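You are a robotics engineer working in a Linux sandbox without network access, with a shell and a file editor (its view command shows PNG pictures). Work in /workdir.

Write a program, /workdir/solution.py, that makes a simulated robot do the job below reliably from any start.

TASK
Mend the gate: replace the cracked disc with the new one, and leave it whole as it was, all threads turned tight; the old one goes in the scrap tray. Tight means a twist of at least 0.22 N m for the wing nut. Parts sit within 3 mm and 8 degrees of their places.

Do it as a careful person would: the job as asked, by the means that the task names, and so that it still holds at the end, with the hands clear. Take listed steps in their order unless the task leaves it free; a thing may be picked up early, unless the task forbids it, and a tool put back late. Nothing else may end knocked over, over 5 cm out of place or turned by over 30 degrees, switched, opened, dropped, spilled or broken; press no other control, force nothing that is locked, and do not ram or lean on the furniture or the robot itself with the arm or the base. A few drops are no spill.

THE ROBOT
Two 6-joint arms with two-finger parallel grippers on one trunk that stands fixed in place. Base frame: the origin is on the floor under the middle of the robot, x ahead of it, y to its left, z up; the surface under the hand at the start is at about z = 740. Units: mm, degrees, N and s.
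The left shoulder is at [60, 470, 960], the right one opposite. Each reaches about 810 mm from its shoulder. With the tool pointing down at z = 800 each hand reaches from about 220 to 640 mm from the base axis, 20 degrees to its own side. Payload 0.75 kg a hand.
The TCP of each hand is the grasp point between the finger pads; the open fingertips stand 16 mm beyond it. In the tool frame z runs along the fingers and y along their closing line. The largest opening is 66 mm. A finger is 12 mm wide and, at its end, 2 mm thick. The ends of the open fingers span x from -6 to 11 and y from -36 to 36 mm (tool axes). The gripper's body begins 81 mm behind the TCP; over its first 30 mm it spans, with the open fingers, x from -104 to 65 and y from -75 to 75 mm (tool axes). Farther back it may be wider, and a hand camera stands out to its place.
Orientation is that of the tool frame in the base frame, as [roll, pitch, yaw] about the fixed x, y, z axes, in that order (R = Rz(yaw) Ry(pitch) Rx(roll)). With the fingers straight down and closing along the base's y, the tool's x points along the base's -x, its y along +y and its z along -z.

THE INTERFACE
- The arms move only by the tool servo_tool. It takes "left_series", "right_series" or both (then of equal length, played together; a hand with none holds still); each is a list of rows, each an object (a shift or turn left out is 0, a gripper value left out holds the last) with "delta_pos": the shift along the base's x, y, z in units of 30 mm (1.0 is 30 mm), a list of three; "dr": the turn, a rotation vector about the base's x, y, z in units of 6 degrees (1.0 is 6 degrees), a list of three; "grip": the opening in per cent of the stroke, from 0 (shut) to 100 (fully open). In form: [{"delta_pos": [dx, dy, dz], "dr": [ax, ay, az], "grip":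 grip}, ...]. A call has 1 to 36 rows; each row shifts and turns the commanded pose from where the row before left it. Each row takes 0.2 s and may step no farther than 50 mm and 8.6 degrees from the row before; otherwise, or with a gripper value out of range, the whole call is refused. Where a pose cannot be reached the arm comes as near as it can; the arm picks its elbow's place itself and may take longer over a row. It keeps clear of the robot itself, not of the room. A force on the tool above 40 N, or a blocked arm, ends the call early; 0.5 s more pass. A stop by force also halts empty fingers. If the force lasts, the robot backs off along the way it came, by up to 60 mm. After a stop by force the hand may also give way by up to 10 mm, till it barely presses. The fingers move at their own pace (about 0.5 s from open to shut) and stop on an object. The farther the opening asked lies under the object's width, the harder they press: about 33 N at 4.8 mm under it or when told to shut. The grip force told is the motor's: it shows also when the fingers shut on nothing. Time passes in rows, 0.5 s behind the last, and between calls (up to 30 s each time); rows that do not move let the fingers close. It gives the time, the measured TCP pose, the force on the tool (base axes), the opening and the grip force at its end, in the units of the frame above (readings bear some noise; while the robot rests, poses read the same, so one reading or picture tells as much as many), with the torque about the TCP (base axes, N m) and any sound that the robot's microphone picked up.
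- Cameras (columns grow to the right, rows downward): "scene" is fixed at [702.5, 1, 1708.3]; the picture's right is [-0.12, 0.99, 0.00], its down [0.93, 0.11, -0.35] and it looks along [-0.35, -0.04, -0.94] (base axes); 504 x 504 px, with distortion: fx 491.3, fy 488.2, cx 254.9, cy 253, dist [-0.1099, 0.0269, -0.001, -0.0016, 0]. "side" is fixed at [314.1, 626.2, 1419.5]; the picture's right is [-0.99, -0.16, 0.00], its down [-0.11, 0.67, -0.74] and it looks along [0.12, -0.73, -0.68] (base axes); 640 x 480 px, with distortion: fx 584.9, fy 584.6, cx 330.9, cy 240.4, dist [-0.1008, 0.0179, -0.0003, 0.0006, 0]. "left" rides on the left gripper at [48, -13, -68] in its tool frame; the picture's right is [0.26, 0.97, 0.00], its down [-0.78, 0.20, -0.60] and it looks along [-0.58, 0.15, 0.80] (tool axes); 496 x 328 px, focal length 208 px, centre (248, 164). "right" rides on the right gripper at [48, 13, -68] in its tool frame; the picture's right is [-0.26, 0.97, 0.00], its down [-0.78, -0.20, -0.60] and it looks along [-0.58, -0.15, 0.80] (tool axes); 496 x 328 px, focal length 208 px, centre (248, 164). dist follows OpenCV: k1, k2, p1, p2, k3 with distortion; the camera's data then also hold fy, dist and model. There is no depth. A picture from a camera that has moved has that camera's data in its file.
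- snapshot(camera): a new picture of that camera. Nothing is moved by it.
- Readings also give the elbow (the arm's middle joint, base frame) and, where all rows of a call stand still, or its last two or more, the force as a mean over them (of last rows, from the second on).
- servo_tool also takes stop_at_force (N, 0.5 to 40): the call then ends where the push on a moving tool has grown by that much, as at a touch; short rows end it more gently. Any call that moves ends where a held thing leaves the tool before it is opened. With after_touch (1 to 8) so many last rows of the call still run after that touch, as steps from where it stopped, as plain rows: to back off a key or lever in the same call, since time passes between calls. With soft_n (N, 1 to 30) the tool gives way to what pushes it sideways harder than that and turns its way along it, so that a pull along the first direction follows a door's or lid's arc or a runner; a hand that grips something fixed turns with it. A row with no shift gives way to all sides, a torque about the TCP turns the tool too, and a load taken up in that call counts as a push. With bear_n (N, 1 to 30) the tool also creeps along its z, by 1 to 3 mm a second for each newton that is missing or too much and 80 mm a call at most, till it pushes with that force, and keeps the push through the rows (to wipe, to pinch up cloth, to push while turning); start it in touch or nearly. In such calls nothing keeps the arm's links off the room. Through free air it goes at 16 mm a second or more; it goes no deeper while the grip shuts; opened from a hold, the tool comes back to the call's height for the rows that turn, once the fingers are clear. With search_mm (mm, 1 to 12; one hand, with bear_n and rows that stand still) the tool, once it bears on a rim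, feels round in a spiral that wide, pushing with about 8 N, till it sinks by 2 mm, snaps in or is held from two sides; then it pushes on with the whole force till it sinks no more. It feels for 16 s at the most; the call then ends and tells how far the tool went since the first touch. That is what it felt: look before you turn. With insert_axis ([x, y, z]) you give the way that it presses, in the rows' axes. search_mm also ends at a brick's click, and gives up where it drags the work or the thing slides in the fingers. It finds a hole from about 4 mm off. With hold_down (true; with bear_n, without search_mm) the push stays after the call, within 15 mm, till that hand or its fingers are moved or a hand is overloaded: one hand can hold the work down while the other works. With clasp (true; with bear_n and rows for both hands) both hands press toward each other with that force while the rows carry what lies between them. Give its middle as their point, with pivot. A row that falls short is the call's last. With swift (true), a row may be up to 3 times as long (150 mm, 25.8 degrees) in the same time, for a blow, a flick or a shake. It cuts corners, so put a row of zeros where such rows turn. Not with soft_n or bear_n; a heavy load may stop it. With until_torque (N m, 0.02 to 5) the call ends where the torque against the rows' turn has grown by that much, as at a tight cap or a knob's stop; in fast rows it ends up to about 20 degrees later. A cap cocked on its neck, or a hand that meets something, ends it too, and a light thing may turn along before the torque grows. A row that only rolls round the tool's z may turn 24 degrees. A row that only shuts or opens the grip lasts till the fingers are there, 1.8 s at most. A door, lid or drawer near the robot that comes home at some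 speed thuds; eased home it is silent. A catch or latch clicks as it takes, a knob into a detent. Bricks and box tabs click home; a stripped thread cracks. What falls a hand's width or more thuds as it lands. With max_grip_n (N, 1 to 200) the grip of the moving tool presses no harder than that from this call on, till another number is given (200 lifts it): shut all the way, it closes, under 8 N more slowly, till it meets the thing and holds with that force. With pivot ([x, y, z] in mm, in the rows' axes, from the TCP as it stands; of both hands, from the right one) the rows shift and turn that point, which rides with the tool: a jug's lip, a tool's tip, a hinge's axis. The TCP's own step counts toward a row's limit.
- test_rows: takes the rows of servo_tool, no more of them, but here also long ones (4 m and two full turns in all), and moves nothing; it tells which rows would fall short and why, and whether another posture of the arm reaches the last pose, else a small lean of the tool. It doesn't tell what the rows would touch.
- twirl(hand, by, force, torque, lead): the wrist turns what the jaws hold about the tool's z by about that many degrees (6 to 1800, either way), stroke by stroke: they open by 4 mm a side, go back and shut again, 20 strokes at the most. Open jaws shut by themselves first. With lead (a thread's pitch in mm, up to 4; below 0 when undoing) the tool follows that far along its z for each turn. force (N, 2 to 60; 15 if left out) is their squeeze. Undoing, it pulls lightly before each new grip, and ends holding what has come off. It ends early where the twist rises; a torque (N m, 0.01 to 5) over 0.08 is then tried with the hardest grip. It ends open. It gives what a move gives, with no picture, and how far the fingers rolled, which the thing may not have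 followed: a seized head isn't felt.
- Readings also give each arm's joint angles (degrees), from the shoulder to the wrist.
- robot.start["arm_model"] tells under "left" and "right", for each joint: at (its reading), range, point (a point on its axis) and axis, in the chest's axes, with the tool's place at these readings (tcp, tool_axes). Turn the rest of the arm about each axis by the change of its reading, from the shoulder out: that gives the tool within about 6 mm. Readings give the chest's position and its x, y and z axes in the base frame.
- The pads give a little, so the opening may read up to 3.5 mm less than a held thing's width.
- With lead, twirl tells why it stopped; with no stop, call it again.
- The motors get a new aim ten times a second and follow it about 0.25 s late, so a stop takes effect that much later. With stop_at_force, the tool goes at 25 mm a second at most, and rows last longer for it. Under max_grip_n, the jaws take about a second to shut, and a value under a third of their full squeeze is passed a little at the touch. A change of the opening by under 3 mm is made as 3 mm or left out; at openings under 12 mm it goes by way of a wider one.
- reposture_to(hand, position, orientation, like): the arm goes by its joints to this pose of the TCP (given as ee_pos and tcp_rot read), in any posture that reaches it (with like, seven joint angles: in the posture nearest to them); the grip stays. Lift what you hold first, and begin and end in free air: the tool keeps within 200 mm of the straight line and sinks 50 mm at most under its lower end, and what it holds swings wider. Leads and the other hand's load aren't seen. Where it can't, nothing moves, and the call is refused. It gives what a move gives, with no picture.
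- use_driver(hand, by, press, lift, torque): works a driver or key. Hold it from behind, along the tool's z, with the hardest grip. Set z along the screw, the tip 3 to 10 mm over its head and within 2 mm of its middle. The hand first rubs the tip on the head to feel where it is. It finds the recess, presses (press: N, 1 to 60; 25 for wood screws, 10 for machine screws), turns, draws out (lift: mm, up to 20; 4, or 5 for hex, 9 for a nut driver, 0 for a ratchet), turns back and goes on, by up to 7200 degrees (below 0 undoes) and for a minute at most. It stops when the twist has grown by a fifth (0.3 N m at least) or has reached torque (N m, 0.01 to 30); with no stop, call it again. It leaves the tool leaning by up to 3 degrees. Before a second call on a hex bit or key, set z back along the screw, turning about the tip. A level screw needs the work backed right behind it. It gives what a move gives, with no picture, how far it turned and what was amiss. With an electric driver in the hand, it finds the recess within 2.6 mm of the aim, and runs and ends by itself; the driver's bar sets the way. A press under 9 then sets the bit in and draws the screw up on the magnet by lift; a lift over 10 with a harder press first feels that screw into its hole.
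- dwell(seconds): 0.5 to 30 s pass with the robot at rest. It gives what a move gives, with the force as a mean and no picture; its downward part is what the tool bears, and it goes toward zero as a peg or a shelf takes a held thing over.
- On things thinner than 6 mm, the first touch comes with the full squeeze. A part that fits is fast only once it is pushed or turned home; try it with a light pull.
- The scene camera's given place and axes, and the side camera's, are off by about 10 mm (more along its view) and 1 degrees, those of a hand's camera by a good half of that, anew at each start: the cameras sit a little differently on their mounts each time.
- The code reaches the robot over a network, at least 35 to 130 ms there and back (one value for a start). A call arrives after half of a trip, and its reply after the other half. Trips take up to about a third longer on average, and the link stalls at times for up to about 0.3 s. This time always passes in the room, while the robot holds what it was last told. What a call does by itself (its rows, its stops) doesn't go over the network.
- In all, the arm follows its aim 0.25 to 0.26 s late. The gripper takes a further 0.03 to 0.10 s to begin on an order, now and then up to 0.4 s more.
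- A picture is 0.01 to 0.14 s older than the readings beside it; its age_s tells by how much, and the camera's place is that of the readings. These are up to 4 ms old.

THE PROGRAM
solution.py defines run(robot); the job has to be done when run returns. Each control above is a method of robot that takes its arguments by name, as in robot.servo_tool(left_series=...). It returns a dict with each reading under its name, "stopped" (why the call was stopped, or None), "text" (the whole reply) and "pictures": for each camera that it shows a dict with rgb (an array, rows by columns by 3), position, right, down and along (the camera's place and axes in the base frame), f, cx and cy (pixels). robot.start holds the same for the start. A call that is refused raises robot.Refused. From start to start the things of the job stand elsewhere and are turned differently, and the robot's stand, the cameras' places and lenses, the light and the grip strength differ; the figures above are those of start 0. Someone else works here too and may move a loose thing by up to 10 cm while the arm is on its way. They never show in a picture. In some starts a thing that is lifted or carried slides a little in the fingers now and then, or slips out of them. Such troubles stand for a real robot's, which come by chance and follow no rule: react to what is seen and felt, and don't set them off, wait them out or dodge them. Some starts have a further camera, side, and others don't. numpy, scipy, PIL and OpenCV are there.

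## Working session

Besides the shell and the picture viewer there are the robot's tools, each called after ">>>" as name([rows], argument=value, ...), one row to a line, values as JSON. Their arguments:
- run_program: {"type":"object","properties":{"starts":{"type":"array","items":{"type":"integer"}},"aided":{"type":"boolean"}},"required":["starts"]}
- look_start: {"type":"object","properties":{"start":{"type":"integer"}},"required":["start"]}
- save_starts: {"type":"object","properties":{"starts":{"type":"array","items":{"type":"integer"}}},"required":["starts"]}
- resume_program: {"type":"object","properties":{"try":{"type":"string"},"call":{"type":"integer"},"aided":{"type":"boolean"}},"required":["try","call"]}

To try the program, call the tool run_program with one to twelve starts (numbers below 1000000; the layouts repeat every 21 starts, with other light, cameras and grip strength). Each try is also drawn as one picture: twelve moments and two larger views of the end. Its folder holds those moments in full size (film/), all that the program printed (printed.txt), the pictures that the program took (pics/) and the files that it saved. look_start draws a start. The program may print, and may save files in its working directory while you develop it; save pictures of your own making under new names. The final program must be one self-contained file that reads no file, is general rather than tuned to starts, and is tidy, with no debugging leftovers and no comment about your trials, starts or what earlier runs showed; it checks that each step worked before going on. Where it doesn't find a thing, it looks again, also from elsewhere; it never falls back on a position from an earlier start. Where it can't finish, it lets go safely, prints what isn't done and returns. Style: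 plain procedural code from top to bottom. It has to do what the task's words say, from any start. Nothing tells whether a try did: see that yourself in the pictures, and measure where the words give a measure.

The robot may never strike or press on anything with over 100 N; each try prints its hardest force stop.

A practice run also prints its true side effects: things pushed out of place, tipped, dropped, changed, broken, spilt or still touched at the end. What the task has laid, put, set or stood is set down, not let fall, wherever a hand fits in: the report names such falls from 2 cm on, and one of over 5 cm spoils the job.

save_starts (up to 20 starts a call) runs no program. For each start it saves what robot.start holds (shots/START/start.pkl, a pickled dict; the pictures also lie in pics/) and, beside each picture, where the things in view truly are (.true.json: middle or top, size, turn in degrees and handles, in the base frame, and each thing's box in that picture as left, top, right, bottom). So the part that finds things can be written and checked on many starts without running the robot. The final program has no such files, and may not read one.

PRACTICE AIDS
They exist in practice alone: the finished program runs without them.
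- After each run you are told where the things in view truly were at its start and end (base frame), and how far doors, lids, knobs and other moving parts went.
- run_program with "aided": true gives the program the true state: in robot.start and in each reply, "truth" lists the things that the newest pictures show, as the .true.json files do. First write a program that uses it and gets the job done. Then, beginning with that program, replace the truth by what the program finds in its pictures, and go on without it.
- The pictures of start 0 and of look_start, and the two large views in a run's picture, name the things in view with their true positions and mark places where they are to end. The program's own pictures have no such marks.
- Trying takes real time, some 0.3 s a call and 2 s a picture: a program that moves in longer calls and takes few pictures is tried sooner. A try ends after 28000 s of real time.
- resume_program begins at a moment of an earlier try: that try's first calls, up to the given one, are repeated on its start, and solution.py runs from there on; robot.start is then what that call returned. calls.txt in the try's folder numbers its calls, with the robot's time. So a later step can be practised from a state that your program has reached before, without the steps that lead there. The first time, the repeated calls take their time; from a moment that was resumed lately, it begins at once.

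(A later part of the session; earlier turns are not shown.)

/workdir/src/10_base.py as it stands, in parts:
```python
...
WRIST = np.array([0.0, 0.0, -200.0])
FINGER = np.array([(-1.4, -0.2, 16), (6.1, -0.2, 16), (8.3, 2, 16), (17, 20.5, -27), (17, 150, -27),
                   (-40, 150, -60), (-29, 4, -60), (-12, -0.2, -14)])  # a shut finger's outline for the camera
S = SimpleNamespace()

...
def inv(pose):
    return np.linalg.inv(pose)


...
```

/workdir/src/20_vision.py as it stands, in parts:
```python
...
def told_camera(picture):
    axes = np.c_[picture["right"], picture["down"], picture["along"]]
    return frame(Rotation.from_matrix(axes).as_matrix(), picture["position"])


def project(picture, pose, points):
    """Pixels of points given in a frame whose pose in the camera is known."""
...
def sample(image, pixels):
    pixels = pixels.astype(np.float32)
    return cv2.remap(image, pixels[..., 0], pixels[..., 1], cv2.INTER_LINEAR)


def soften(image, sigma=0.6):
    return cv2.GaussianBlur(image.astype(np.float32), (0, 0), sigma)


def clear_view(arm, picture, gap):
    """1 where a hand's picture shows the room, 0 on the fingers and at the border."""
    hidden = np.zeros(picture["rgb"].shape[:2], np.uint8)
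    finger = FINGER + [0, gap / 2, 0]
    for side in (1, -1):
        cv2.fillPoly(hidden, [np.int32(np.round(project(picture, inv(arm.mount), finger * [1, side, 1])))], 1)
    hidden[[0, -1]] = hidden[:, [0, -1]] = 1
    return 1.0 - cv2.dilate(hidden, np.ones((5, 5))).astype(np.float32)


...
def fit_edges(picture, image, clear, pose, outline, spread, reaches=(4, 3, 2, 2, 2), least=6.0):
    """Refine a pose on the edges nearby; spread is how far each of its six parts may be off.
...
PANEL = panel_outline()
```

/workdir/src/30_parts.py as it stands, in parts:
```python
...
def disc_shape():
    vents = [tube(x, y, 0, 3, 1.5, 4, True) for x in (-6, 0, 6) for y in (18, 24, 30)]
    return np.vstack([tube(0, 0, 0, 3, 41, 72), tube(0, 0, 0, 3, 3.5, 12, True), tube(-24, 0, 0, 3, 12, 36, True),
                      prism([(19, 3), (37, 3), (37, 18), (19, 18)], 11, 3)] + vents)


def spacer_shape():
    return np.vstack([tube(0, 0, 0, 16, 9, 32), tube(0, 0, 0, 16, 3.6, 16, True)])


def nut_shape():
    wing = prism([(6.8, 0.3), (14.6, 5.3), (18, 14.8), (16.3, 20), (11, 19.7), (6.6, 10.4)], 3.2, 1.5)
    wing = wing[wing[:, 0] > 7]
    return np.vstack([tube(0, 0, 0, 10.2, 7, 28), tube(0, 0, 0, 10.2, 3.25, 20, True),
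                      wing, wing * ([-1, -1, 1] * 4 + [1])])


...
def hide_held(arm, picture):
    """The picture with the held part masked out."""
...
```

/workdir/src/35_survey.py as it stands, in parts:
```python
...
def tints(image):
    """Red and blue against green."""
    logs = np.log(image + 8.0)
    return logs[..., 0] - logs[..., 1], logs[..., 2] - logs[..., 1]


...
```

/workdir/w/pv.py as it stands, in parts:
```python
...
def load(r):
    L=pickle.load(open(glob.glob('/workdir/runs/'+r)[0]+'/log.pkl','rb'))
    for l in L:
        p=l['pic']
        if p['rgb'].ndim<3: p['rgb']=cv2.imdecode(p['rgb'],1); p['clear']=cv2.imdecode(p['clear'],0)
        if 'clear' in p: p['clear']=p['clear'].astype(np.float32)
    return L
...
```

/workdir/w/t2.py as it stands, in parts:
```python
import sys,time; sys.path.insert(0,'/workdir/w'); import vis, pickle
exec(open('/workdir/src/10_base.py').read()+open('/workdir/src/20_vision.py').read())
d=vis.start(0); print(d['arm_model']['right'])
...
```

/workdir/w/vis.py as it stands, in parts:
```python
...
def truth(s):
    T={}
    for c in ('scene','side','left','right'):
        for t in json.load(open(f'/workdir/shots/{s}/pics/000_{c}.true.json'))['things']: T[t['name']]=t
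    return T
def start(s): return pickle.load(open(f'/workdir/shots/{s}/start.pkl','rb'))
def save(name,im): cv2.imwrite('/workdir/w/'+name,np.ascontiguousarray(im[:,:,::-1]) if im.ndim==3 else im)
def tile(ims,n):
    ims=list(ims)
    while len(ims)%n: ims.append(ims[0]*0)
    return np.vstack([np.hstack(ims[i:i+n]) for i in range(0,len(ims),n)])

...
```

```bash
cd /workdir; ls runs | tail; ls runs/022* ; cat w/pv.py; cat w/g3.py; cat w/t.sh; cat w/shots.py; cat w/g4.py w/g5.py
```

```text
020_start7
020_start8
020_start9
021_start0
022_start1
022_start17
022_start2
022_start3
022_start5
022_start9
runs/022_start1:
calls.txt
film
film.png
log.pkl
pics
printed.txt
solution.py
trace.txt

runs/022_start17:
calls.txt
film
film.png
log.pkl
pics
printed.txt
solution.py
trace.txt

runs/022_start2:
calls.txt
film
film.png
log.pkl
pics
printed.txt
solution.py
trace.txt

runs/022_start3:
calls.txt
film
film.png
log.pkl
pics
printed.txt
solution.py
trace.txt

runs/022_start5:
calls.txt
film
film.png
log.pkl
pics
printed.txt
solution.py
trace.txt

runs/022_start9:
calls.txt
film
film.png
log.pkl
pics
printed.txt
solution.py
trace.txt
import sys,glob,pickle,time; sys.path.insert(0,'/workdir/w'); from vis import save,tile
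exec(''.join(open(f).read() for f in sorted(glob.glob('/workdir/src/[0-9]*.py'))))
np.set_printoptions(precision=2,suppress=True,linewidth=200)
def load(r):
    L=pickle.load(open(glob.glob('/workdir/runs/'+r)[0]+'/log.pkl','rb'))
    for l in L:
        p=l['pic']
        if p['rgb'].ndim<3: p['rgb']=cv2.imdecode(p['rgb'],1); p['clear']=cv2.imdecode(p['clear'],0)
        if 'clear' in p: p['clear']=p['clear'].astype(np.float32)
    return L
def overlay(p,pose,shape,half=45,k=4,text='',centre=(0,0,8)):
    sup,sh=edge_support(p,edge_field(p),pose[None],shape); px=project(p,pose,shape[:,:3]); c=project(p,pose,np.array(centre,float))
    M=np.array([[k,0,k*(half-c[0])],[0,k,k*(half-c[1])]],float)
    im=cv2.warpAffine(p['rgb'],M,(int(2*half*k),int(2*half*k)),flags=cv2.INTER_CUBIC); im=(255*(im/255.)**.7).astype(np.uint8)
    for q,s,v in zip(px,sup[0],sh[0]):
        if v: cv2.circle(im,tuple(int(round(x)) for x in M@np.r_[q,1]),1,(0,255,0) if s>.5 else (255,0,0),-1)
    cv2.putText(im,text,(3,14),0,.45,(255,255,0),1); return im
def pz(P): return np.r_[P[:3,3],heading(P)]
from pv import *
L=load(sys.argv[1]); ims=[]
shapes={'wing nut':nut_shape(),'spacer':spacer_shape(),'cracked disc':disc_shape(),'new disc':disc_shape()}
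for i in eval(sys.argv[2]):
    l=L[i]; p=l['pic']; arm=SimpleNamespace(part=l['part'] and SimpleNamespace(shape=shapes[l['part']]),mount=l['mount'],held=l['held'])
    p=hide_held(arm,p); pose=inv(l['cam'])@l['panel']
    pose,a,n=fit_edges(p,p['rgb'][...,0],p['clear'],pose,PANEL,[10,10,10,5,5,5])
    px,nr=edge_normals(p,pose,PANEL); img=soften(p['rgb'][...,0])
    runs=np.arange(-3,3.01,.5); prof=sample(img,px[:,None]+runs[:,None]*nr[:,None]); rise=prof[:,2:]-prof[:,:-2]; pk=rise.argmax(1); ok=(abs(runs[pk+1])<=.6)&(rise.max(1)>6)
    sh=sample(p['clear'],px[None])[0]>.99
    im=p['rgb'].copy(); im[p['clear']<.5]=im[p['clear']<.5]//2+np.uint8([0,0,50]); k=1.3; im=cv2.resize(im,None,fx=k,fy=k)
    for q,o,s in zip(px,ok,sh):
        if s: cv2.circle(im,tuple(int(v) for v in q*k),2,(0,255,0) if o else (255,0,0),-1)
    cv2.putText(im,'%d %d/%d'%(i,a,n),(4,16),0,.55,(255,255,0),1); ims.append(im)
save('m.png',tile(ims,2))
#!/bin/bash
# t.sh run pattern nlines [occurrence]
f=$(ls -d /workdir/runs/$1)/trace.txt
n=$(grep -n -- "$2" $f | sed -n "${4:-1}p" | cut -d: -f1)
sed -n "$((n-${5:-0})),$((n+$3))p" $f | sed 's/tilt \[[^]]*\] //; s/ Tz [-0-9.]*//; s/  */ /g' | cut -c1-${W:-170}
import sys; sys.path.insert(0,'/workdir/w'); from vis import *
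import glob
d=sorted(glob.glob('/workdir/runs/'+sys.argv[1]+'*'))[0]
L=pickle.load(open(d+'/log.pkl','rb'))
idx=eval(sys.argv[2]) if len(sys.argv)>2 else range(len(L)); k=float(sys.argv[3]) if len(sys.argv)>3 else 1; n=int(sys.argv[4]) if len(sys.argv)>4 else int(4/k)
box=eval(sys.argv[5]) if len(sys.argv)>5 else (0,0,496,328)
ims=[]
for i in idx:
    im=L[i]['pic']['rgb']; im=cv2.imdecode(im,1) if im.ndim<3 else im
    if im.shape[:2]!=(328,496): im=cv2.resize(im,(496,328))
    im=cv2.resize(im[box[1]:box[3],box[0]:box[2]],None,fx=k,fy=k,interpolation=cv2.INTER_CUBIC); cv2.putText(im,'%d %s'%(i,L[i]['tag']),(4,16),0,.55,(255,255,0),1); ims.append(im)
save('m.png',tile(ims,n))
from pv import *
from vis import start,truth
E=[]
for s in range(40):
    d=start(s); T=truth(s); t=T['cracked disc']
    for h in HANDS:
        S.parts=[]; S.arms=[make_arm(x,d) for x in HANDS]; a=S.arms[HANDS.index(h)]
        p=dict(d['pictures'][h]); a.mount,n=find_mount(a,p); p['clear']=clear_view(a,p,66)
        S.state=np.r_[np.zeros(12),t['centre'][:2],t['yaw']]; P=panel(); read=tool(a); S.doubt=np.diag(np.r_[[.5,.5,.5,2,2,3]*2,15,15,2]**2)
        if not sight_panel(a,p,(20,20)) or S.fit[1]<130: continue
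        true=P@on_panel(tool(a)); o=offset(read,true); b=solve(a,true,a.angles)-a.angles
        E.append(np.r_[o,b]); 
        if s<9: print(s,h[0],o,b)
E=np.array(E); print(E.mean(0),E.std(0),sep='\n'); print(np.corrcoef(E[:,6:].T))
from pv import *
ims=[]
for r,idx in (('022_start17',(49,51,53)),('022_start1',(47,49,50)),('021_start0',(46,48)),('022_start3',(57,))):
    L=load(r)
    for i in idx:
        l=L[i]; p=l['pic']; im=p['rgb'].copy()
        for side in (1,-1):
            for poly,c in ((FINGER,(0,255,0)),(np.array([(-1.4,-.2,16),(6.1,-.2,16),(11,-.2,-8),(24,-.2,-22),(24,-.2,-50),(-29,-.2,-60)]),(255,255,0))):
                cv2.polylines(im,[np.int32(project(p,inv(l['mount']),(poly+[0,l['gap']/2,0])*[1,side,1]))],True,c,1)
        ims.append((255*(im/255.)**.6).astype(np.uint8))
save('m.png',tile(ims,3))
```

```bash
cd /workdir/w; python g3.py 022_start3 "[57,58]"; grep -n "watch 5[5-9]\|watch 6[0-2]" ../runs/022_start3/trace.txt | cut -c1-200
```

```text
287:       watch 55 + (0, 75, 75) [421.9 -21.7 -77.1] TW 431 -18 740 y-77 t0
290:       watch 56 + (0, 51, 51) [421.5 -21.1 -77.0] TW 431 -18 740 y-77 t0
295:       watch 57 NO (12, 59, 84) [421.5 -21.1 -77.0] TW 431 -18 740 y-77 t0 q0.90/1.08 at [1.7 -0.2 41.0 0.6 5.7] T -1 0 36 y0 t7
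298:       watch 58 + (20, 55, 64) [421.0 -23.5 -77.1] TW 431 -18 740 y-77 t0 q1.04/1.08 at [13.3 -27.2 136.7 24.7 6.0] T 13 -28 131 y24 t8
300:       watch 59 + (0, 87, 114) [421.2 -23.0 -77.1] TW 431 -18 740 y-77 t0 q1.08/1.11 at [24.2 25.0 71.1 -44.9 5.6] T 24 27 66 y-46 t7
302:       watch 60 NO (12, 62, 92) [421.2 -23.0 -77.1] TW 431 -18 740 y-77 t0 q1.21/1.22 at [-4.0 -2.3 39.5 -0.3 0.8] T -4 -3 39 y-1 t1
305:       watch 61 + (20, 59, 71) [429.2 -25.3 -77.3] TW 431 -18 740 y-77 t0 q0.98/1.03 at [10.1 -34.9 128.5 24.4 6.2] T 11 -31 125 y24 t7
307:       watch 62 + (0, 86, 112) [425.1 -22.2 -76.7] TW 431 -18 740 y-77 t0 q1.07/1.10 at [19.1 26.6 73.1 -44.3 5.8] T 19 28 67 y-45 t7
```

View /workdir/w/m.png

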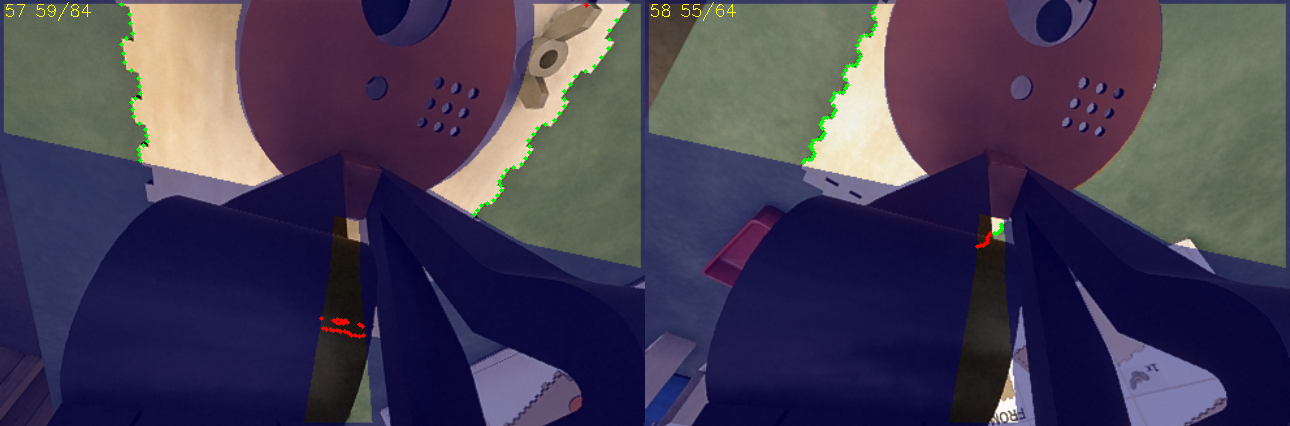

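```bash
cd /workdir; cp -r src src_bak2; python - <<'E'
import re
p='src/20_vision.py'; s=open(p).read()
s=s.replace("""    finger = FINGER + [0, gap / 2, 0]
""","""    finger = FINGER + [0, gap / 2, 0]
    finger[-2:, 1] *= gap > 25
""")
open(p,'w').write(s)
E
cat > w/g6.py <<'E'
from pv import *
shapes={'wing nut':nut_shape(),'spacer':spacer_shape(),'cracked disc':disc_shape(),'new disc':disc_shape()}
for r in sys.argv[1:]:
    L=load(r); out=[]
    for i,l in enumerate(L):
        if not l['part']: continue
        arm=SimpleNamespace(part=SimpleNamespace(shape=shapes[l['part']]),mount=l['mount'],held=l['held'])
        res=[]
        for clear in (l['pic']['clear'],clear_view(arm,l['pic'],l['gap'])):
            p=hide_held(arm,dict(l['pic'],clear=clear)); pose=inv(l['cam'])@l['panel']
            pose,a,n=fit_edges(p,p['rgb'][...,0],p['clear'],pose,PANEL,[10,10,10,5,5,5])
            res.append((a,n,(inv(l['mount']@pose)@l['held'])[:3,3]))
        out.append('%d%s %d/%d>%d/%d d%.1f'%(i,l['part'][0],*res[0][:2],*res[1][:2],np.linalg.norm(res[0][2]-res[1][2])))
    print(r,' | '.join(out))
E
cd w; python g6.py 022_start3 022_start2 022_start1; cat vis.py; python shots.py 022_start17 "[47,49,51,53]" 1 2
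```

```text
022_start3 20w 20/34>19/22 d0.9 | 21w 21/33>21/24 d0.0 | 22w 21/35>21/24 d0.0 | 23w 19/55>13/39 d1.3 | 24w 12/54>12/37 d0.0 | 29s 92/109>57/63 d0.0 | 30s 102/118>67/71 d0.0 | 31s 106/121>71/75 d0.0 | 32s 109/124>75/79 d0.0 | 33s 108/126>76/82 d0.0 | 34s 99/114>57/59 d0.1 | 35s 90/107>48/53 d0.1 | 43c 44/50>44/50 d0.0 | 44c 61/68>49/56 d0.1 | 45c 81/88>55/62 d0.1 | 46c 87/95>62/69 d0.1 | 47c 93/99>67/73 d0.1 | 48c 0/0>0/0 d0.0 | 49c 0/0>0/0 d0.0 | 50c 0/0>0/0 d0.0 | 57n 59/84>59/60 d0.0 | 58n 55/64>52/56 d3.0 | 59n 87/114>87/93 d0.0 | 60n 62/92>61/64 d0.0 | 61n 58/71>57/57 d7.7 | 62n 86/112>86/91 d0.0 | 63n 59/90>58/62 d0.0 | 64n 57/72>55/55 d8.8 | 65n 88/111>88/91 d0.0 | 66n 58/87>57/61 d0.0 | 67n 59/73>56/56 d4.6 | 68n 84/108>84/87 d0.0 | 69n 61/90>61/64 d0.0 | 70n 58/74>57/57 d6.8 | 71n 87/111>87/90 d0.0 | 72n 62/92>60/63 d0.0 | 73n 58/70>53/53 d2.6 | 74n 88/113>88/92 d0.0 | 75n 0/0>0/0 d0.0 | 76n 59/82>59/59 d0.0 | 77n 70/82>62/66 d2.2 | 78n 102/128>102/106 d0.0 | 79n 66/95>66/69 d0.0 | 80n 79/99>79/82 d0.0 | 81n 90/117>90/95 d0.0 | 82n 64/96>60/66 d0.1 | 83n 70/89>70/73 d0.1 | 84n 92/118>92/97 d0.0 | 85n 64/94>64/68 d0.0 | 86n 70/89>70/73 d1.5 | 87n 93/118>93/97 d0.0 | 88n 64/94>61/65 d0.0 | 89n 70/89>70/73 d0.1 | 90n 95/119>95/98 d0.0 | 91n 66/97>60/66 d0.0 | 92n 70/89>70/73 d0.0 | 93n 93/118>93/97 d0.0 | 94n 0/0>0/0 d0.0 | 95n 13/71>5/34 d22.5 | 96n 7/34>6/26 d2.5 | 97n 17/48>5/37 d11.8 | 98n 47/53>39/42 d0.3 | 99n 36/36>36/36 d0.0 | 100n 75/75>75/75 d0.0 | 101n 55/57>55/57 d0.0 | 102n 59/61>59/61 d0.0 | 103n 54/79>54/54 d0.0 | 104n 56/74>56/56 d0.2 | 105n 87/111>87/91 d0.0 | 106n 54/80>54/54 d0.0 | 107n 56/72>55/55 d5.5 | 108n 89/114>89/93 d0.0 | 109n 56/80>56/56 d0.0 | 110n 53/69>52/52 d4.8 | 111n 59/82>58/60 d0.3 | 112n 90/94>87/88 d0.0 | 113n 90/113>90/93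 d0.0 | 114n 53/80>52/52 d0.0 | 115n 60/73>56/57 d0.7 | 116n 87/112>87/91 d0.0 | 117n 10/84>1/56 d13.0 | 118n 0/41>0/25 d0.0 | 119n 76/96>76/79 d0.0 | 120n 72/95>71/71 d0.0 | 121n 2/51>0/33 d1.1
022_start2 20w 103/104>78/79 d0.0 | 21w 107/108>83/84 d0.1 | 22w 113/113>87/88 d0.1 | 23w 56/57>39/39 d0.2 | 24w 50/50>31/31 d0.1 | 29s 93/102>57/60 d0.1 | 30s 106/113>71/73 d0.0 | 31s 114/120>78/80 d0.1 | 32s 121/128>86/89 d0.1 | 33s 124/130>90/92 d0.1 | 34s 30/30>21/21 d0.3 | 35s 33/33>19/19 d0.5 | 40c 50/53>22/22 d1.6 | 41c 61/64>34/35 d0.2 | 42c 69/76>42/49 d0.2 | 43c 80/86>54/60 d0.2 | 44c 84/91>59/64 d0.1 | 45c 0/0>0/0 d0.0 | 46c 0/0>0/0 d0.0 | 47c 0/0>0/0 d0.0 | 56n 19/19>12/12 d0.3 | 57n 38/38>30/30 d0.5 | 64n 83/89>59/64 d0.2 | 65n 77/85>53/59 d0.1 | 66n 75/82>48/54 d0.2 | 67n 66/70>39/42 d0.1 | 68n 53/56>26/28 d0.1 | 69n 49/50>21/21 d0.4 | 70n 48/49>19/19 d1.3 | 75s 118/127>78/84 d0.2 | 76s 117/125>75/81 d0.1 | 77s 111/122>73/78 d0.2 | 78s 103/118>70/75 d0.2 | 79s 93/104>57/61 d0.1 | 80s 86/100>51/58 d0.1 | 85w 126/131>95/96 d0.0 | 86w 119/125>87/89 d0.1 | 87w 114/120>83/84 d0.1
022_start1 20w 38/41>29/32 d0.1 | 21w 47/51>38/43 d0.2 | 22w 53/57>45/49 d0.0 | 23w 50/50>34/34 d0.2 | 24w 50/50>33/33 d0.1 | 29s 116/120>74/77 d0.0 | 30s 123/124>80/81 d0.0 | 31s 126/128>84/86 d0.0 | 32s 128/129>88/89 d0.1 | 33s 131/133>94/95 d0.1 | 34s 91/91>14/14 d0.7 | 35s 35/35>0/0 d2.1 | 42c 63/67>49/53 d0.1 | 43c 81/84>53/58 d0.3 | 44c 84/88>58/62 d0.1 | 45c 84/91>62/67 d0.2 | 46c 91/97>68/73 d0.1 | 47c 0/0>0/0 d0.0 | 48c 0/0>0/0 d0.0 | 49c 56/57>56/57 d0.0 | 50c 0/0>0/0 d0.0 | 51c 0/0>0/0 d0.0 | 52c 0/0>0/0 d0.0 | 59n 86/90>86/90 d0.0 | 60n 71/75>67/71 d0.1 | 67n 89/92>68/71 d0.1 | 68n 87/91>66/69 d0.2 | 69n 89/93>68/71 d0.3 | 70n 86/91>63/68 d0.2 | 71n 78/82>59/61 d0.1 | 72n 69/74>49/52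 d0.1 | 73n 62/65>38/39 d0.1 | 80s 135/138>94/97 d0.1 | 81s 130/130>90/90 d0.1 | 82s 125/128>85/88 d0.0 | 83s 123/125>84/86 d0.0 | 84s 121/123>78/81 d0.0 | 85s 120/121>76/78 d0.0 | 86s 118/120>75/77 d0.1 | 91w 94/95>75/76 d0.1 | 92w 93/93>74/74 d0.1 | 93w 94/95>72/73 d0.0 | 94w 86/89>68/71 d0.0
import numpy as np, cv2, pickle, json
from scipy.spatial.transform import Rotation as Rot
np.set_printoptions(precision=2,suppress=True,linewidth=200)
def T_(R,t):
    T=np.eye(4); T[:3,:3]=R; T[:3,3]=t; return T
def Rz(a): return Rot.from_euler('z',a,degrees=True).as_matrix()
def cam_T(p):
    R=np.c_[p['right'],p['down'],p['along']]
    return T_(Rot.from_matrix(R).as_matrix(),p['position'])
def proj(p,Tco,P):
    X=P@Tco[:3,:3].T+Tco[:3,3]
    x=X[...,0]/X[...,2]; y=X[...,1]/X[...,2]
    if p.get('dist') is not None:
        k1,k2,p1,p2,k3=p['dist']; r2=x*x+y*y; g=1+k1*r2+k2*r2**2+k3*r2**3
        x,y=x*g+2*p1*x*y+p2*(r2+2*x*x), y*g+p1*(r2+2*y*y)+2*p2*x*y
    return np.stack([p['f']*x+p['cx'],p.get('fy',p['f'])*y+p['cy']],-1)
def rect(p,Tco,xr,yr,s,z=0):
    xs=np.arange(xr[0],xr[1],1/s); ys=np.arange(yr[1],yr[0],-1/s)
    X,Y=np.meshgrid(xs,ys); uv=proj(p,Tco,np.stack([X,Y,X*0+z],-1)).astype(np.float32)
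    return cv2.remap(p['rgb'],uv[...,0],uv[...,1],cv2.INTER_CUBIC)
def truth(s):
    T={}
    for c in ('scene','side','left','right'):
        for t in json.load(open(f'/workdir/shots/{s}/pics/000_{c}.true.json'))['things']: T[t['name']]=t
    return T
def start(s): return pickle.load(open(f'/workdir/shots/{s}/start.pkl','rb'))
def save(name,im): cv2.imwrite('/workdir/w/'+name,np.ascontiguousarray(im[:,:,::-1]) if im.ndim==3 else im)
def tile(ims,n):
    ims=list(ims)
    while len(ims)%n: ims.append(ims[0]*0)
    return np.vstack([np.hstack(ims[i:i+n]) for i in range(0,len(ims),n)])

def poly_samples(V,step,margin=1.0,z=0,closed=True):
    V=np.array(V,float); P=[];N=[]
    for a,b in zip(V,np.roll(V,-1,0)) if closed else zip(V[:-1],V[1:]):
        L=np.linalg.norm(b-a); t=(b-a)/L
        k=max(1,int(round((L-2*margin)/step)))
        for u in margin+(L-2*margin)*(np.arange(k)+.5)/k:
            P.append([*(a+u*t),z]); N.append([t[1],-t[0],0])
    return np.array(P),np.array(N)
def circ(c,r,n,z=0,sign=1):
    a=np.arange(n)*2*np.pi/n; N=np.c_[np.cos(a),np.sin(a),0*a]
    return N*r+[c[0],c[1],z], N*sign
def panel_outline(x0=-46,L=250,W=200,d=4,tw=14,ty=70.6,td=4,g=0):
    V=[]; s=L/21; h=W/2
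    for i in range(21):
        y=-h+(d if i%2 else 0); e=g if i%2==0 else -g
        V+=[(x0+i*s-(e if i else 0),y),(x0+(i+1)*s+(e if i<20 else 0),y)]
    for c in (-ty,ty): V+=[(x0+L,c-tw/2),(x0+L+td,c-tw/2),(x0+L+td,c+tw/2),(x0+L,c+tw/2)]
    V+=[(x,-y) for x,y in V[41::-1]]
    s=W/17
    for i in range(1,17,2): V+=[(x0,h-i*s-g),(x0+d,h-i*s-g),(x0+d,h-(i+1)*s+g),(x0,h-(i+1)*s+g)]
    return V
def step_T(x): return T_(Rot.from_rotvec(x[:3]).as_matrix(),x[3:6])
def measure(p,img,Tco,P,N,C,rng):
    """edge = brighter inside along channel weights C; returns uv, normal, offset, strength"""
    uv=proj(p,Tco,P); tang=np.cross([0,0,1.],N)
    t=proj(p,Tco,P+.1*tang)-uv; n=np.c_[t[:,1],-t[:,0]]; n/=np.linalg.norm(n,axis=1)[:,None]+1e-9
    n*=np.sign(((proj(p,Tco,P+.1*N)-uv)*n).sum(1))[:,None]
    s=np.arange(-rng-1,rng+1.01,.5)
    g=(uv[:,None]+s[None,:,None]*n[:,None]).astype(np.float32)
    prof=(cv2.remap(img,g[...,0],g[...,1],cv2.INTER_LINEAR,borderMode=cv2.BORDER_REPLICATE)*C[:,None]).sum(-1)
    d=prof[:,:-2]-prof[:,2:]
    k=1+np.argmax(d[:,1:-1],1); i=np.arange(len(P))
    a,b,c=d[i,k-1],d[i,k],d[i,k+1]
    off=s[k+1]+.5*np.clip(.5*(a-c)/np.minimum(a-2*b+c,-1e-6),-1,1)
    H,W=img.shape[:2]
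    z=(P@Tco[2,:3]+Tco[2,3])
    ok=(uv[:,0]>2)&(uv[:,0]<W-3)&(uv[:,1]>2)&(uv[:,1]<H-3)&(b>=a)&(b>=c)&(z>10)
    return uv,n,off,b*ok
def fit(p,Tco,P,N,C,ranges=(6,4,3,2,2,2),mask=None,thr=6):
    img=cv2.GaussianBlur(p['rgb'].astype(np.float32),(0,0),.6)
    bias=0
    for rng in ranges:
        uv,n,off,b=measure(p,img,Tco,P,N,C,rng)
        ok=b>thr
        if mask is not None:
            ij=np.clip(np.round(uv).astype(int),0,[img.shape[1]-1,img.shape[0]-1]); ok&=~mask[ij[:,1],ij[:,0]]
        J=np.stack([((proj(p,Tco@step_T(np.eye(6)[k]*1e-4),P)-uv)*n).sum(1)/1e-4 for k in range(6)]+[np.ones(len(P))],1)
        x=np.zeros(7); x[6]=bias
        for it in range(6):
            r=off-J@x; w=ok/(1+(r/(rng*.2 if it>1 else rng))**2)**2
            x=np.linalg.solve(J.T@(J*w[:,None])+np.diag([100,100,100,.01,.01,.01,1]),J.T@(w*off))
        Tco=Tco@step_T(x); bias=x[6]
    r=off-J@x
    return Tco,dict(r=r,w=w,ok=ok,bias=bias,uv=uv,n=n,off=off,inl=(ok&(abs(r)<.6)),J=J)
def finger_mask(p):
    g=cv2.GaussianBlur(p['rgb'],(0,0),1).max(2)
    m=cv2.morphologyEx((g<38).astype(np.uint8),cv2.MORPH_OPEN,np.ones((9,9)))
    return cv2.dilate(m,np.ones((9,9)))>0
def coarse(p,Tco,P,N,C,mask,sig,seed=0):
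    rs=np.random.default_rng(seed)
    img=p['rgb'].astype(np.float32)
    H,W=img.shape[:2]
    best=None
    Tcs=np.array([Tco])
    for blur,sc,n in ((5,1,6000),(3,.4,4000),(2,.15,3000),(1.2,.06,2000)):
        f=cv2.GaussianBlur(img[...,0],(0,0),blur)
        gx=cv2.Sobel(f,-1,1,0)*blur/8; gy=cv2.Sobel(f,-1,0,1)*blur/8
        uv,nn,_,_=measure(p,img,Tcs[0],P,N,C,2)
        x=rs.normal(size=(n,6))*sig*sc; x[:len(Tcs)]=0
        D=np.tile(np.eye(4),(n,1,1)); D[:,:3,:3]=Rot.from_rotvec(x[:,:3]).as_matrix(); D[:,:3,3]=x[:,3:]
        Ts=D@Tcs[np.arange(n)%len(Tcs)]
        X=P@Ts[:,:3,:3].transpose(0,2,1)+Ts[:,None,:3,3]
        u=(p['f']*X[...,0]/X[...,2]+p['cx']); v=(p['f']*X[...,1]/X[...,2]+p['cy'])
        ok=(u>0)&(u<W-1)&(v>0)&(v<H-1)&(X[...,2]>10)
        u=np.clip(u+.5,0,W-1).astype(int); v=np.clip(v+.5,0,H-1).astype(int)
        s=-(gx[v,u]*nn[:,0]+gy[v,u]*nn[:,1])*np.sign(C.sum(1))
        s=(np.tanh(s/15)*ok*~mask[v,u]).sum(1)
        Tcs=Ts[np.argsort(-s)[:20]]
    return Tcs[0]
def draw(p,uv,good,k=2):
    im=cv2.resize(p['rgb'],None,fx=k,fy=k,interpolation=cv2.INTER_CUBIC)
    for a,g in zip(uv,good):
        if abs(a).max()<2000: cv2.circle(im,(int((a[0]+.5)*k),int((a[1]+.5)*k)),1,(0,255,0) if g else (255,0,0),-1)
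    return im
def panel_model(x0=-46,L=250,W=200,d=4,tw=14,ty=70.6,td=4,g=0,sx=188,sw=4,sl=11.8,sp=23.53,R=41,hx=-25,hr=12,zd=3,disc=True):
    G=[poly_samples(panel_outline(x0,L,W,d,tw,ty,td,g),3.3)+([1,0,0],0)]
    for k in range(-3,4):
        G.append(poly_samples([(sx-sw/2,k*sp-sl/2),(sx-sw/2,k*sp+sl/2),(sx+sw/2,k*sp+sl/2),(sx+sw/2,k*sp-sl/2)],3.3)+([1,0,0],1))
    if disc:
        G.append(circ((0,0),R,80,zd,-1)+([1,0,0],2))
        G.append(circ((hx,0),hr,30,zd,-1)+([1,0,0],3))
    return np.vstack([g[0] for g in G]),np.vstack([g[1] for g in G]),np.vstack([np.tile(g[2],(len(g[0]),1)) for g in G]).astype(np.float32),np.concatenate([[g[3]]*len(g[0]) for g in G])
def pose_T(r,h): return T_(Rot.from_euler('xyz',r[h+'_tcp_rot'],degrees=True).as_matrix(),r[h+'_ee_pos'])
def show(T): return '%s %s'%(T[:3,3],Rot.from_matrix(T[:3,:3]).as_rotvec(degrees=True))

PP=dict(x0=-46,L=254,W=200,d=5,d2=5,tw=13,ty=68,td=4,g=0.1,g2=0.05,sx=193,sw=4.8,sl=12.6,sp=24,R=41,hx=-24,hr=12.1,zd=3,lx=0,ls=254/21,ss=190/15)
def panel_outline(x0,L,W,d,d2,tw,ty,td,g,g2,lx,ls,ss,**k):
    h=W/2; V=[(x0,-h+d)]; mid=x0+L/2+lx
    for i in range(10):
        c=mid+(2*i-9)*ls; a,b=c-ls/2-g,c+ls/2+g
        V+=[(a,-h+d),(a,-h),(b,-h),(b,-h+d)]
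    V+=[(x0+L,-h+d)]; side=list(V)
    for c in (-ty,ty): V+=[(x0+L,c-tw/2),(x0+L+td,c-tw/2),(x0+L+td,c+tw/2),(x0+L,c+tw/2)]
    V+=[(x,-y) for x,y in side[::-1]]
    for i in range(3,-4,-1):
        c=2*i*ss; a,b=c+ss/2-g2,c-ss/2+g2
        V+=[(x0,a),(x0+d2,a),(x0+d2,b),(x0,b)]
    return V
def polyk(V,ks,z=0):
    V=np.array(V,float); P=[];N=[]
    for a,b,k in zip(V,np.roll(V,-1,0),ks):
        L=np.linalg.norm(b-a); t=(b-a)/L
        for u in 1+(L-2)*(np.arange(k)+.5)/k:
            P.append([*(a+u*t),z]); N.append([t[1],-t[0],0])
    return np.array(P),np.array(N)
_V=np.array(panel_outline(**PP)); KS=np.maximum(1,np.round((np.linalg.norm(_V-np.roll(_V,-1,0),axis=1)-2)/3.3)).astype(int)
def panel_model(disc=True,**kw):
    q=dict(PP); q.update(kw); globals().update({'_'+k:v for k,v in q.items()})
    G=[polyk(panel_outline(**q),KS)+([1,0,0],0)]
    for k in range(-3,4):
        G.append(polyk([(_sx-_sw/2,k*_sp-_sl/2),(_sx-_sw/2,k*_sp+_sl/2),(_sx+_sw/2,k*_sp+_sl/2),(_sx+_sw/2,k*_sp-_sl/2)],[3,1,3,1])+([1,0,0],1))
    if disc:
        G.append(circ((0,0),_R,80,_zd,-1)+([1,0,0],2))
        G.append(circ((_hx,0),_hr,30,_zd,-1)+([1,0,0],3))
    return np.vstack([g[0] for g in G]),np.vstack([g[1] for g in G]),np.vstack([np.tile(g[2],(len(g[0]),1)) for g in G]).astype(np.float32),np.concatenate([[g[3]]*len(g[0]) for g in G])
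def finger_mask(p):
    g=cv2.GaussianBlur(p['rgb'],(0,0),1).astype(int)
    m=cv2.morphologyEx(((g.max(2)<45)&(g[...,1]-g[...,0]<5)).astype(np.uint8),cv2.MORPH_OPEN,np.ones((7,7)))
    n,lab=cv2.connectedComponents(m)
    m=np.isin(lab,[k for k in set(lab[-1]) if k]).astype(np.uint8)
    return cv2.dilate(m,np.ones((7,7)))>0
```

View /workdir/w/m.png

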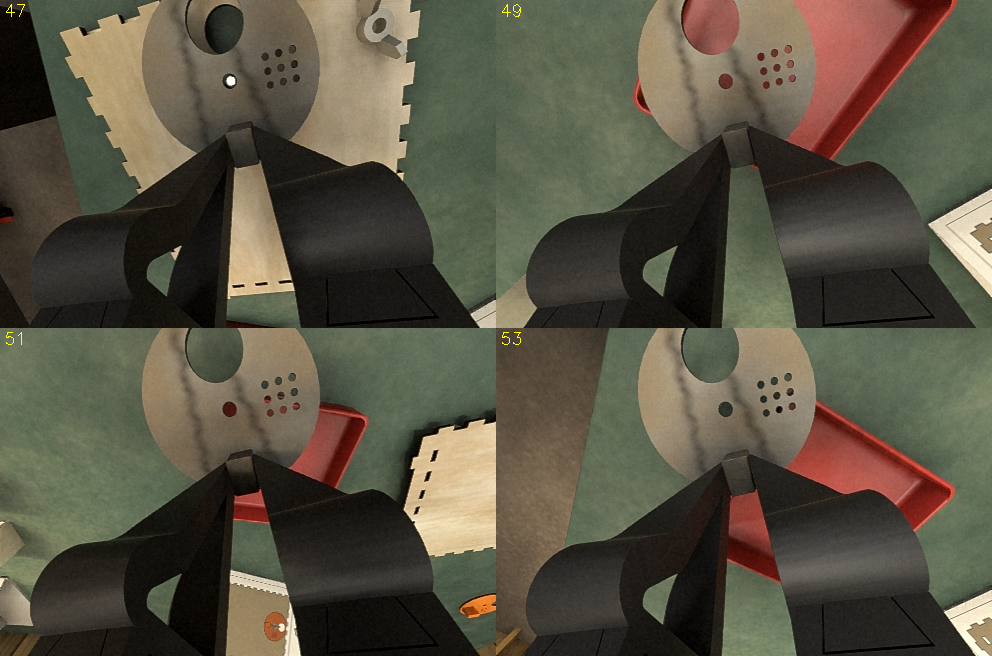

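```bash
cd /workdir; cp src_bak2/20_vision.py src/20_vision.py; cat > w/g7.py <<'E'
from pv import *
L=load('022_start3'); l=L[57]; p=l['pic']; M=l['mount']; print(M[:3,3],l['gap'])
def back(u,v,y):
    d=M[:3,:3]@[(u-248)/p['f'],(v-164)/p['f'],1]; t=(y-M[1,3])/d[1]; return M[:3,3]+t*d
for u,v in ((281,188),(286,200),(288,223),(286,250),(280,290),(270,323)): print(back(u,v,-l['gap']/2))
ims=[]
for r,idx in (('022_start17',(47,)),('022_start1',(47,80,91)),('021_start0',(46,)),('022_start3',(57,30,20)),('022_start2',(44,)),('022_start5',(44,)),('022_start9',(44,)),('022_start3',(10,))):
    L=load(r)
    for i in idx:
        l=L[i]; p=l['pic']; im=p['rgb'].copy(); im=(255*(im/255.)**.5).astype(np.uint8)
        for side in (1,-1):
            for poly,c in ((FINGER,(0,255,0)),(np.array(eval(sys.argv[1])),(255,255,0))):
                cv2.polylines(im,[np.int32(project(p,inv(l['mount']),(poly+[0,l['gap']/2,0])*[1,side,1]))],True,c,1)
        cv2.putText(im,'%.1f %.1f'%(l['mount'][1,3],l['gap']),(4,316),0,.55,(255,255,0),1)
        ims.append(im[110:,90:410])
save('m.png',tile(ims,4))
E
cd w; python g7.py "[(-1.4,-.2,16),(6.1,-.2,16),(9,-.2,-10),(17,-.2,-27),(20,-.2,-36),(17,-.2,-46),(5,-.2,-60),(-29,-.2,-60)]"
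```

```text
[ 42.65 -21.07 -65.55] 10.8
[ 13.15  -5.4  -30.96]
[ 14.28  -5.4  -35.7 ]
[ 13.21  -5.4  -40.64]
[ 10.47  -5.4  -44.54]
[  5.46  -5.4  -49.26]
[ -1.1   -5.4  -52.26]
```

View /workdir/w/m.png

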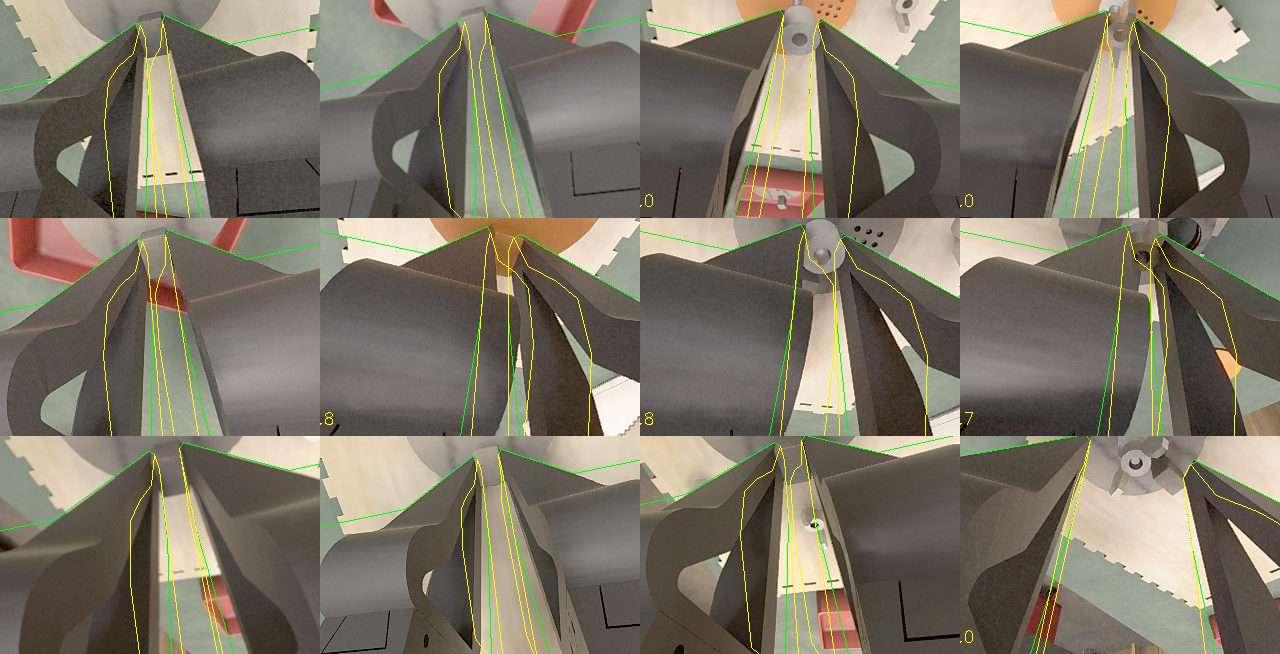

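```bash
cd /workdir/w; sed -i "s#-l\['gap'\]/2))#-l['gap']/2-float(sys.argv[2])))#" g7.py; python g7.py "[(-12,-.2,-14),(20,4.5,-39),(22.5,4.5,-44),(21.5,4.5,-48),(16,4.5,-54),(-29,4,-60)]" 4.5
```

```text
[ 42.65 -21.07 -65.55] 10.8
[ 21.62  -9.9  -40.9 ]
[ 22.43  -9.9  -44.28]
[ 21.67  -9.9  -47.79]
[ 19.71  -9.9  -50.58]
[ 16.14  -9.9  -53.94]
[ 11.47  -9.9  -56.08]
```

View /workdir/w/m.png

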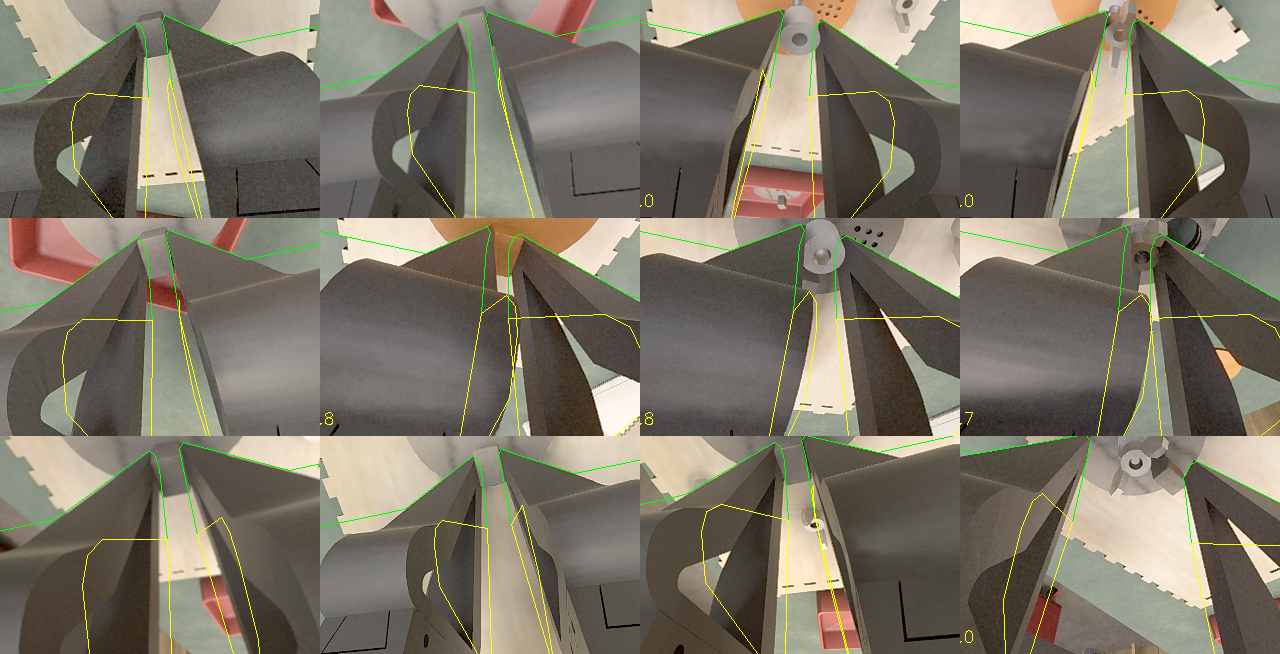

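```bash
cd /workdir; python - <<'E'
p='src/10_base.py'; s=open(p).read()
s=s.replace("""FINGER = np.array([(-1.4, -0.2, 16), (6.1, -0.2, 16), (8.3, 2, 16), (17, 20.5, -27), (17, 150, -27),
                   (-40, 150, -60), (-29, 4, -60), (-12, -0.2, -14)])  # a shut finger's outline for the camera
""","""FINGER = ([(-1.4, -0.2, 16), (6.1, -0.2, 16), (8.3, 2, 16), (17, 20.5, -27), (17, 150, -27), (-40, 150, -60),
           (-29, 4, -60), (-12, -0.2, -14)],  # two outlines that cover a shut finger for the hand's camera
          [(-12, -0.2, -14), (20, 4.5, -39), (22.5, 4.5, -44), (21.5, 4.5, -48), (16, 4.5, -54), (-29, 4, -60)])
""")
open(p,'w').write(s)
p='src/20_vision.py'; s=open(p).read()
s=s.replace("""    finger = FINGER + [0, gap / 2, 0]
    for side in (1, -1):
        cv2.fillPoly(hidden, [np.int32(np.round(project(picture, inv(arm.mount), finger * [1, side, 1])))], 1)
""","""    for outline in FINGER:
        for side in (1, -1):
            corners = np.add(outline, [0, gap / 2, 0]) * [1, side, 1]
            cv2.fillPoly(hidden, [np.int32(np.round(project(picture, inv(arm.mount), corners)))], 1)
""")
open(p,'w').write(s)
E
cat > w/g8.py <<'E'
from pv import *
from vis import start,truth
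R=[]
for s in range(40):
    d=start(s); T=truth(s)
    row=[]
    for c in ('left','right','scene'):
        p=dict(d['pictures'][c]); view=inv(told_camera(p))
        for n,r,z in (('scrap tray',35,744),('new disc',0,743)):
            t=T[n]; pts=np.array([[*t['centre'][:2],z]])+np.mgrid[-r:r+1:10,-r:r+1:10,:1].reshape(3,-1).T
            px=project(p,view,pts); im=soften(p['rgb'],1); v=sample(im,px[None])[0]
            v=v[v.max(1)>45]
            if len(v) and n=='scrap tray':
                a,b=tints(v); row.append('%s %.2f %.2f (%d)'%(c[0],np.median(a),np.median(b),np.median(v[:,0])))
    print(s,' | '.join(row))
E
cd w; python g8.py | head -40; python g6.py 022_start3 | tr '|' '\n' | sed -n 20,26p
```

```text
0 r 0.74 -0.11 (205) | s 0.65 -0.04 (215)
1 r 0.62 -0.07 (178) | s 0.48 -0.07 (132)
2 r 0.70 -0.11 (181) | s 0.57 -0.06 (168)
3 r 0.70 -0.09 (215) | s 0.57 -0.08 (206)
4 l 0.90 -0.15 (196) | r 0.64 -0.07 (161) | s 0.56 -0.07 (173)
5 r 0.77 -0.15 (142) | s 0.63 -0.06 (173)
6 r 0.77 -0.07 (239) | s 0.45 -0.01 (201)
7 r 0.65 -0.04 (233) | s 0.62 -0.03 (216)
8 r 0.74 -0.09 (184) | s 0.60 -0.09 (207)
9 r 0.72 -0.15 (210) | s 0.52 -0.13 (235)
10 r 0.67 -0.07 (180) | s 0.53 -0.06 (121)
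11 r 0.70 -0.11 (166) | s 0.77 -0.11 (151)
12 l 0.84 -0.13 (183) | r 0.83 -0.12 (170) | s 0.59 -0.09 (196)
13 r 0.72 -0.07 (184) | s 0.57 -0.06 (191)
14 r 0.69 -0.10 (172) | s 0.54 -0.06 (187)
15 r 0.62 -0.06 (181) | s 0.58 -0.09 (202)
16 r 0.84 -0.12 (227) | s 0.61 -0.07 (218)
17 r 0.80 -0.15 (199) | s 0.59 -0.12 (198)
18 r 0.69 -0.09 (172) | s 0.05 -0.04 (144)
19 r 0.68 -0.08 (171) | s 0.35 -0.08 (91)
20 r 0.61 -0.05 (234) | s 0.69 -0.07 (203)
21 r 0.69 -0.08 (181) | s 0.41 -0.05 (92)
22 r 0.64 -0.09 (178) | s 0.03 -0.04 (81)
23 r 0.71 -0.12 (196) | s 0.70 -0.11 (185)
24 r 0.76 -0.07 (193) | s 0.57 -0.06 (209)
25 l 0.93 -0.24 (77) | r 0.83 -0.11 (198) | s 0.57 -0.09 (191)
26 r 0.80 -0.14 (171) | s 0.53 -0.10 (219)
27 r 0.73 -0.11 (199) | s 0.58 -0.15 (232)
28 r 0.76 -0.12 (213) | s 0.15 -0.11 (96)
29 r 0.62 -0.13 (221) | s 0.47 -0.11 (212)
30 r 0.70 -0.12 (212) | s 0.54 -0.08 (226)
31 r 0.61 -0.08 (177) | s 0.62 -0.09 (214)
32 r 0.59 -0.06 (204) | s 0.65 -0.05 (159)
33 r 0.80 -0.11 (223) | s 0.61 -0.05 (209)
34 r 0.74 -0.10 (201) | s 0.51 -0.09 (243)
35 r 0.63 -0.04 (170) | s 0.03 -0.01 (148)
36 l 0.64 -0.10 (254) | r 0.68 -0.10 (161) | s 0.06 -0.06 (104)
37 r 0.85 -0.13 (178) | s 0.59 -0.05 (200)
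38 r 0.78 -0.10 (168) | s 0.03 -0.03 (96)
39 r 0.64 -0.07 (204) | s 0.53 -0.05 (196)
 50c 0/0>0/0 d0.0 
 57n 59/84>59/60 d0.0 
 58n 55/64>55/64 d0.0 
 59n 87/114>87/93 d0.0 
 60n 62/92>61/64 d0.0 
 61n 58/71>57/57 d7.7 
 62n 86/112>86/91 d0.0 
```

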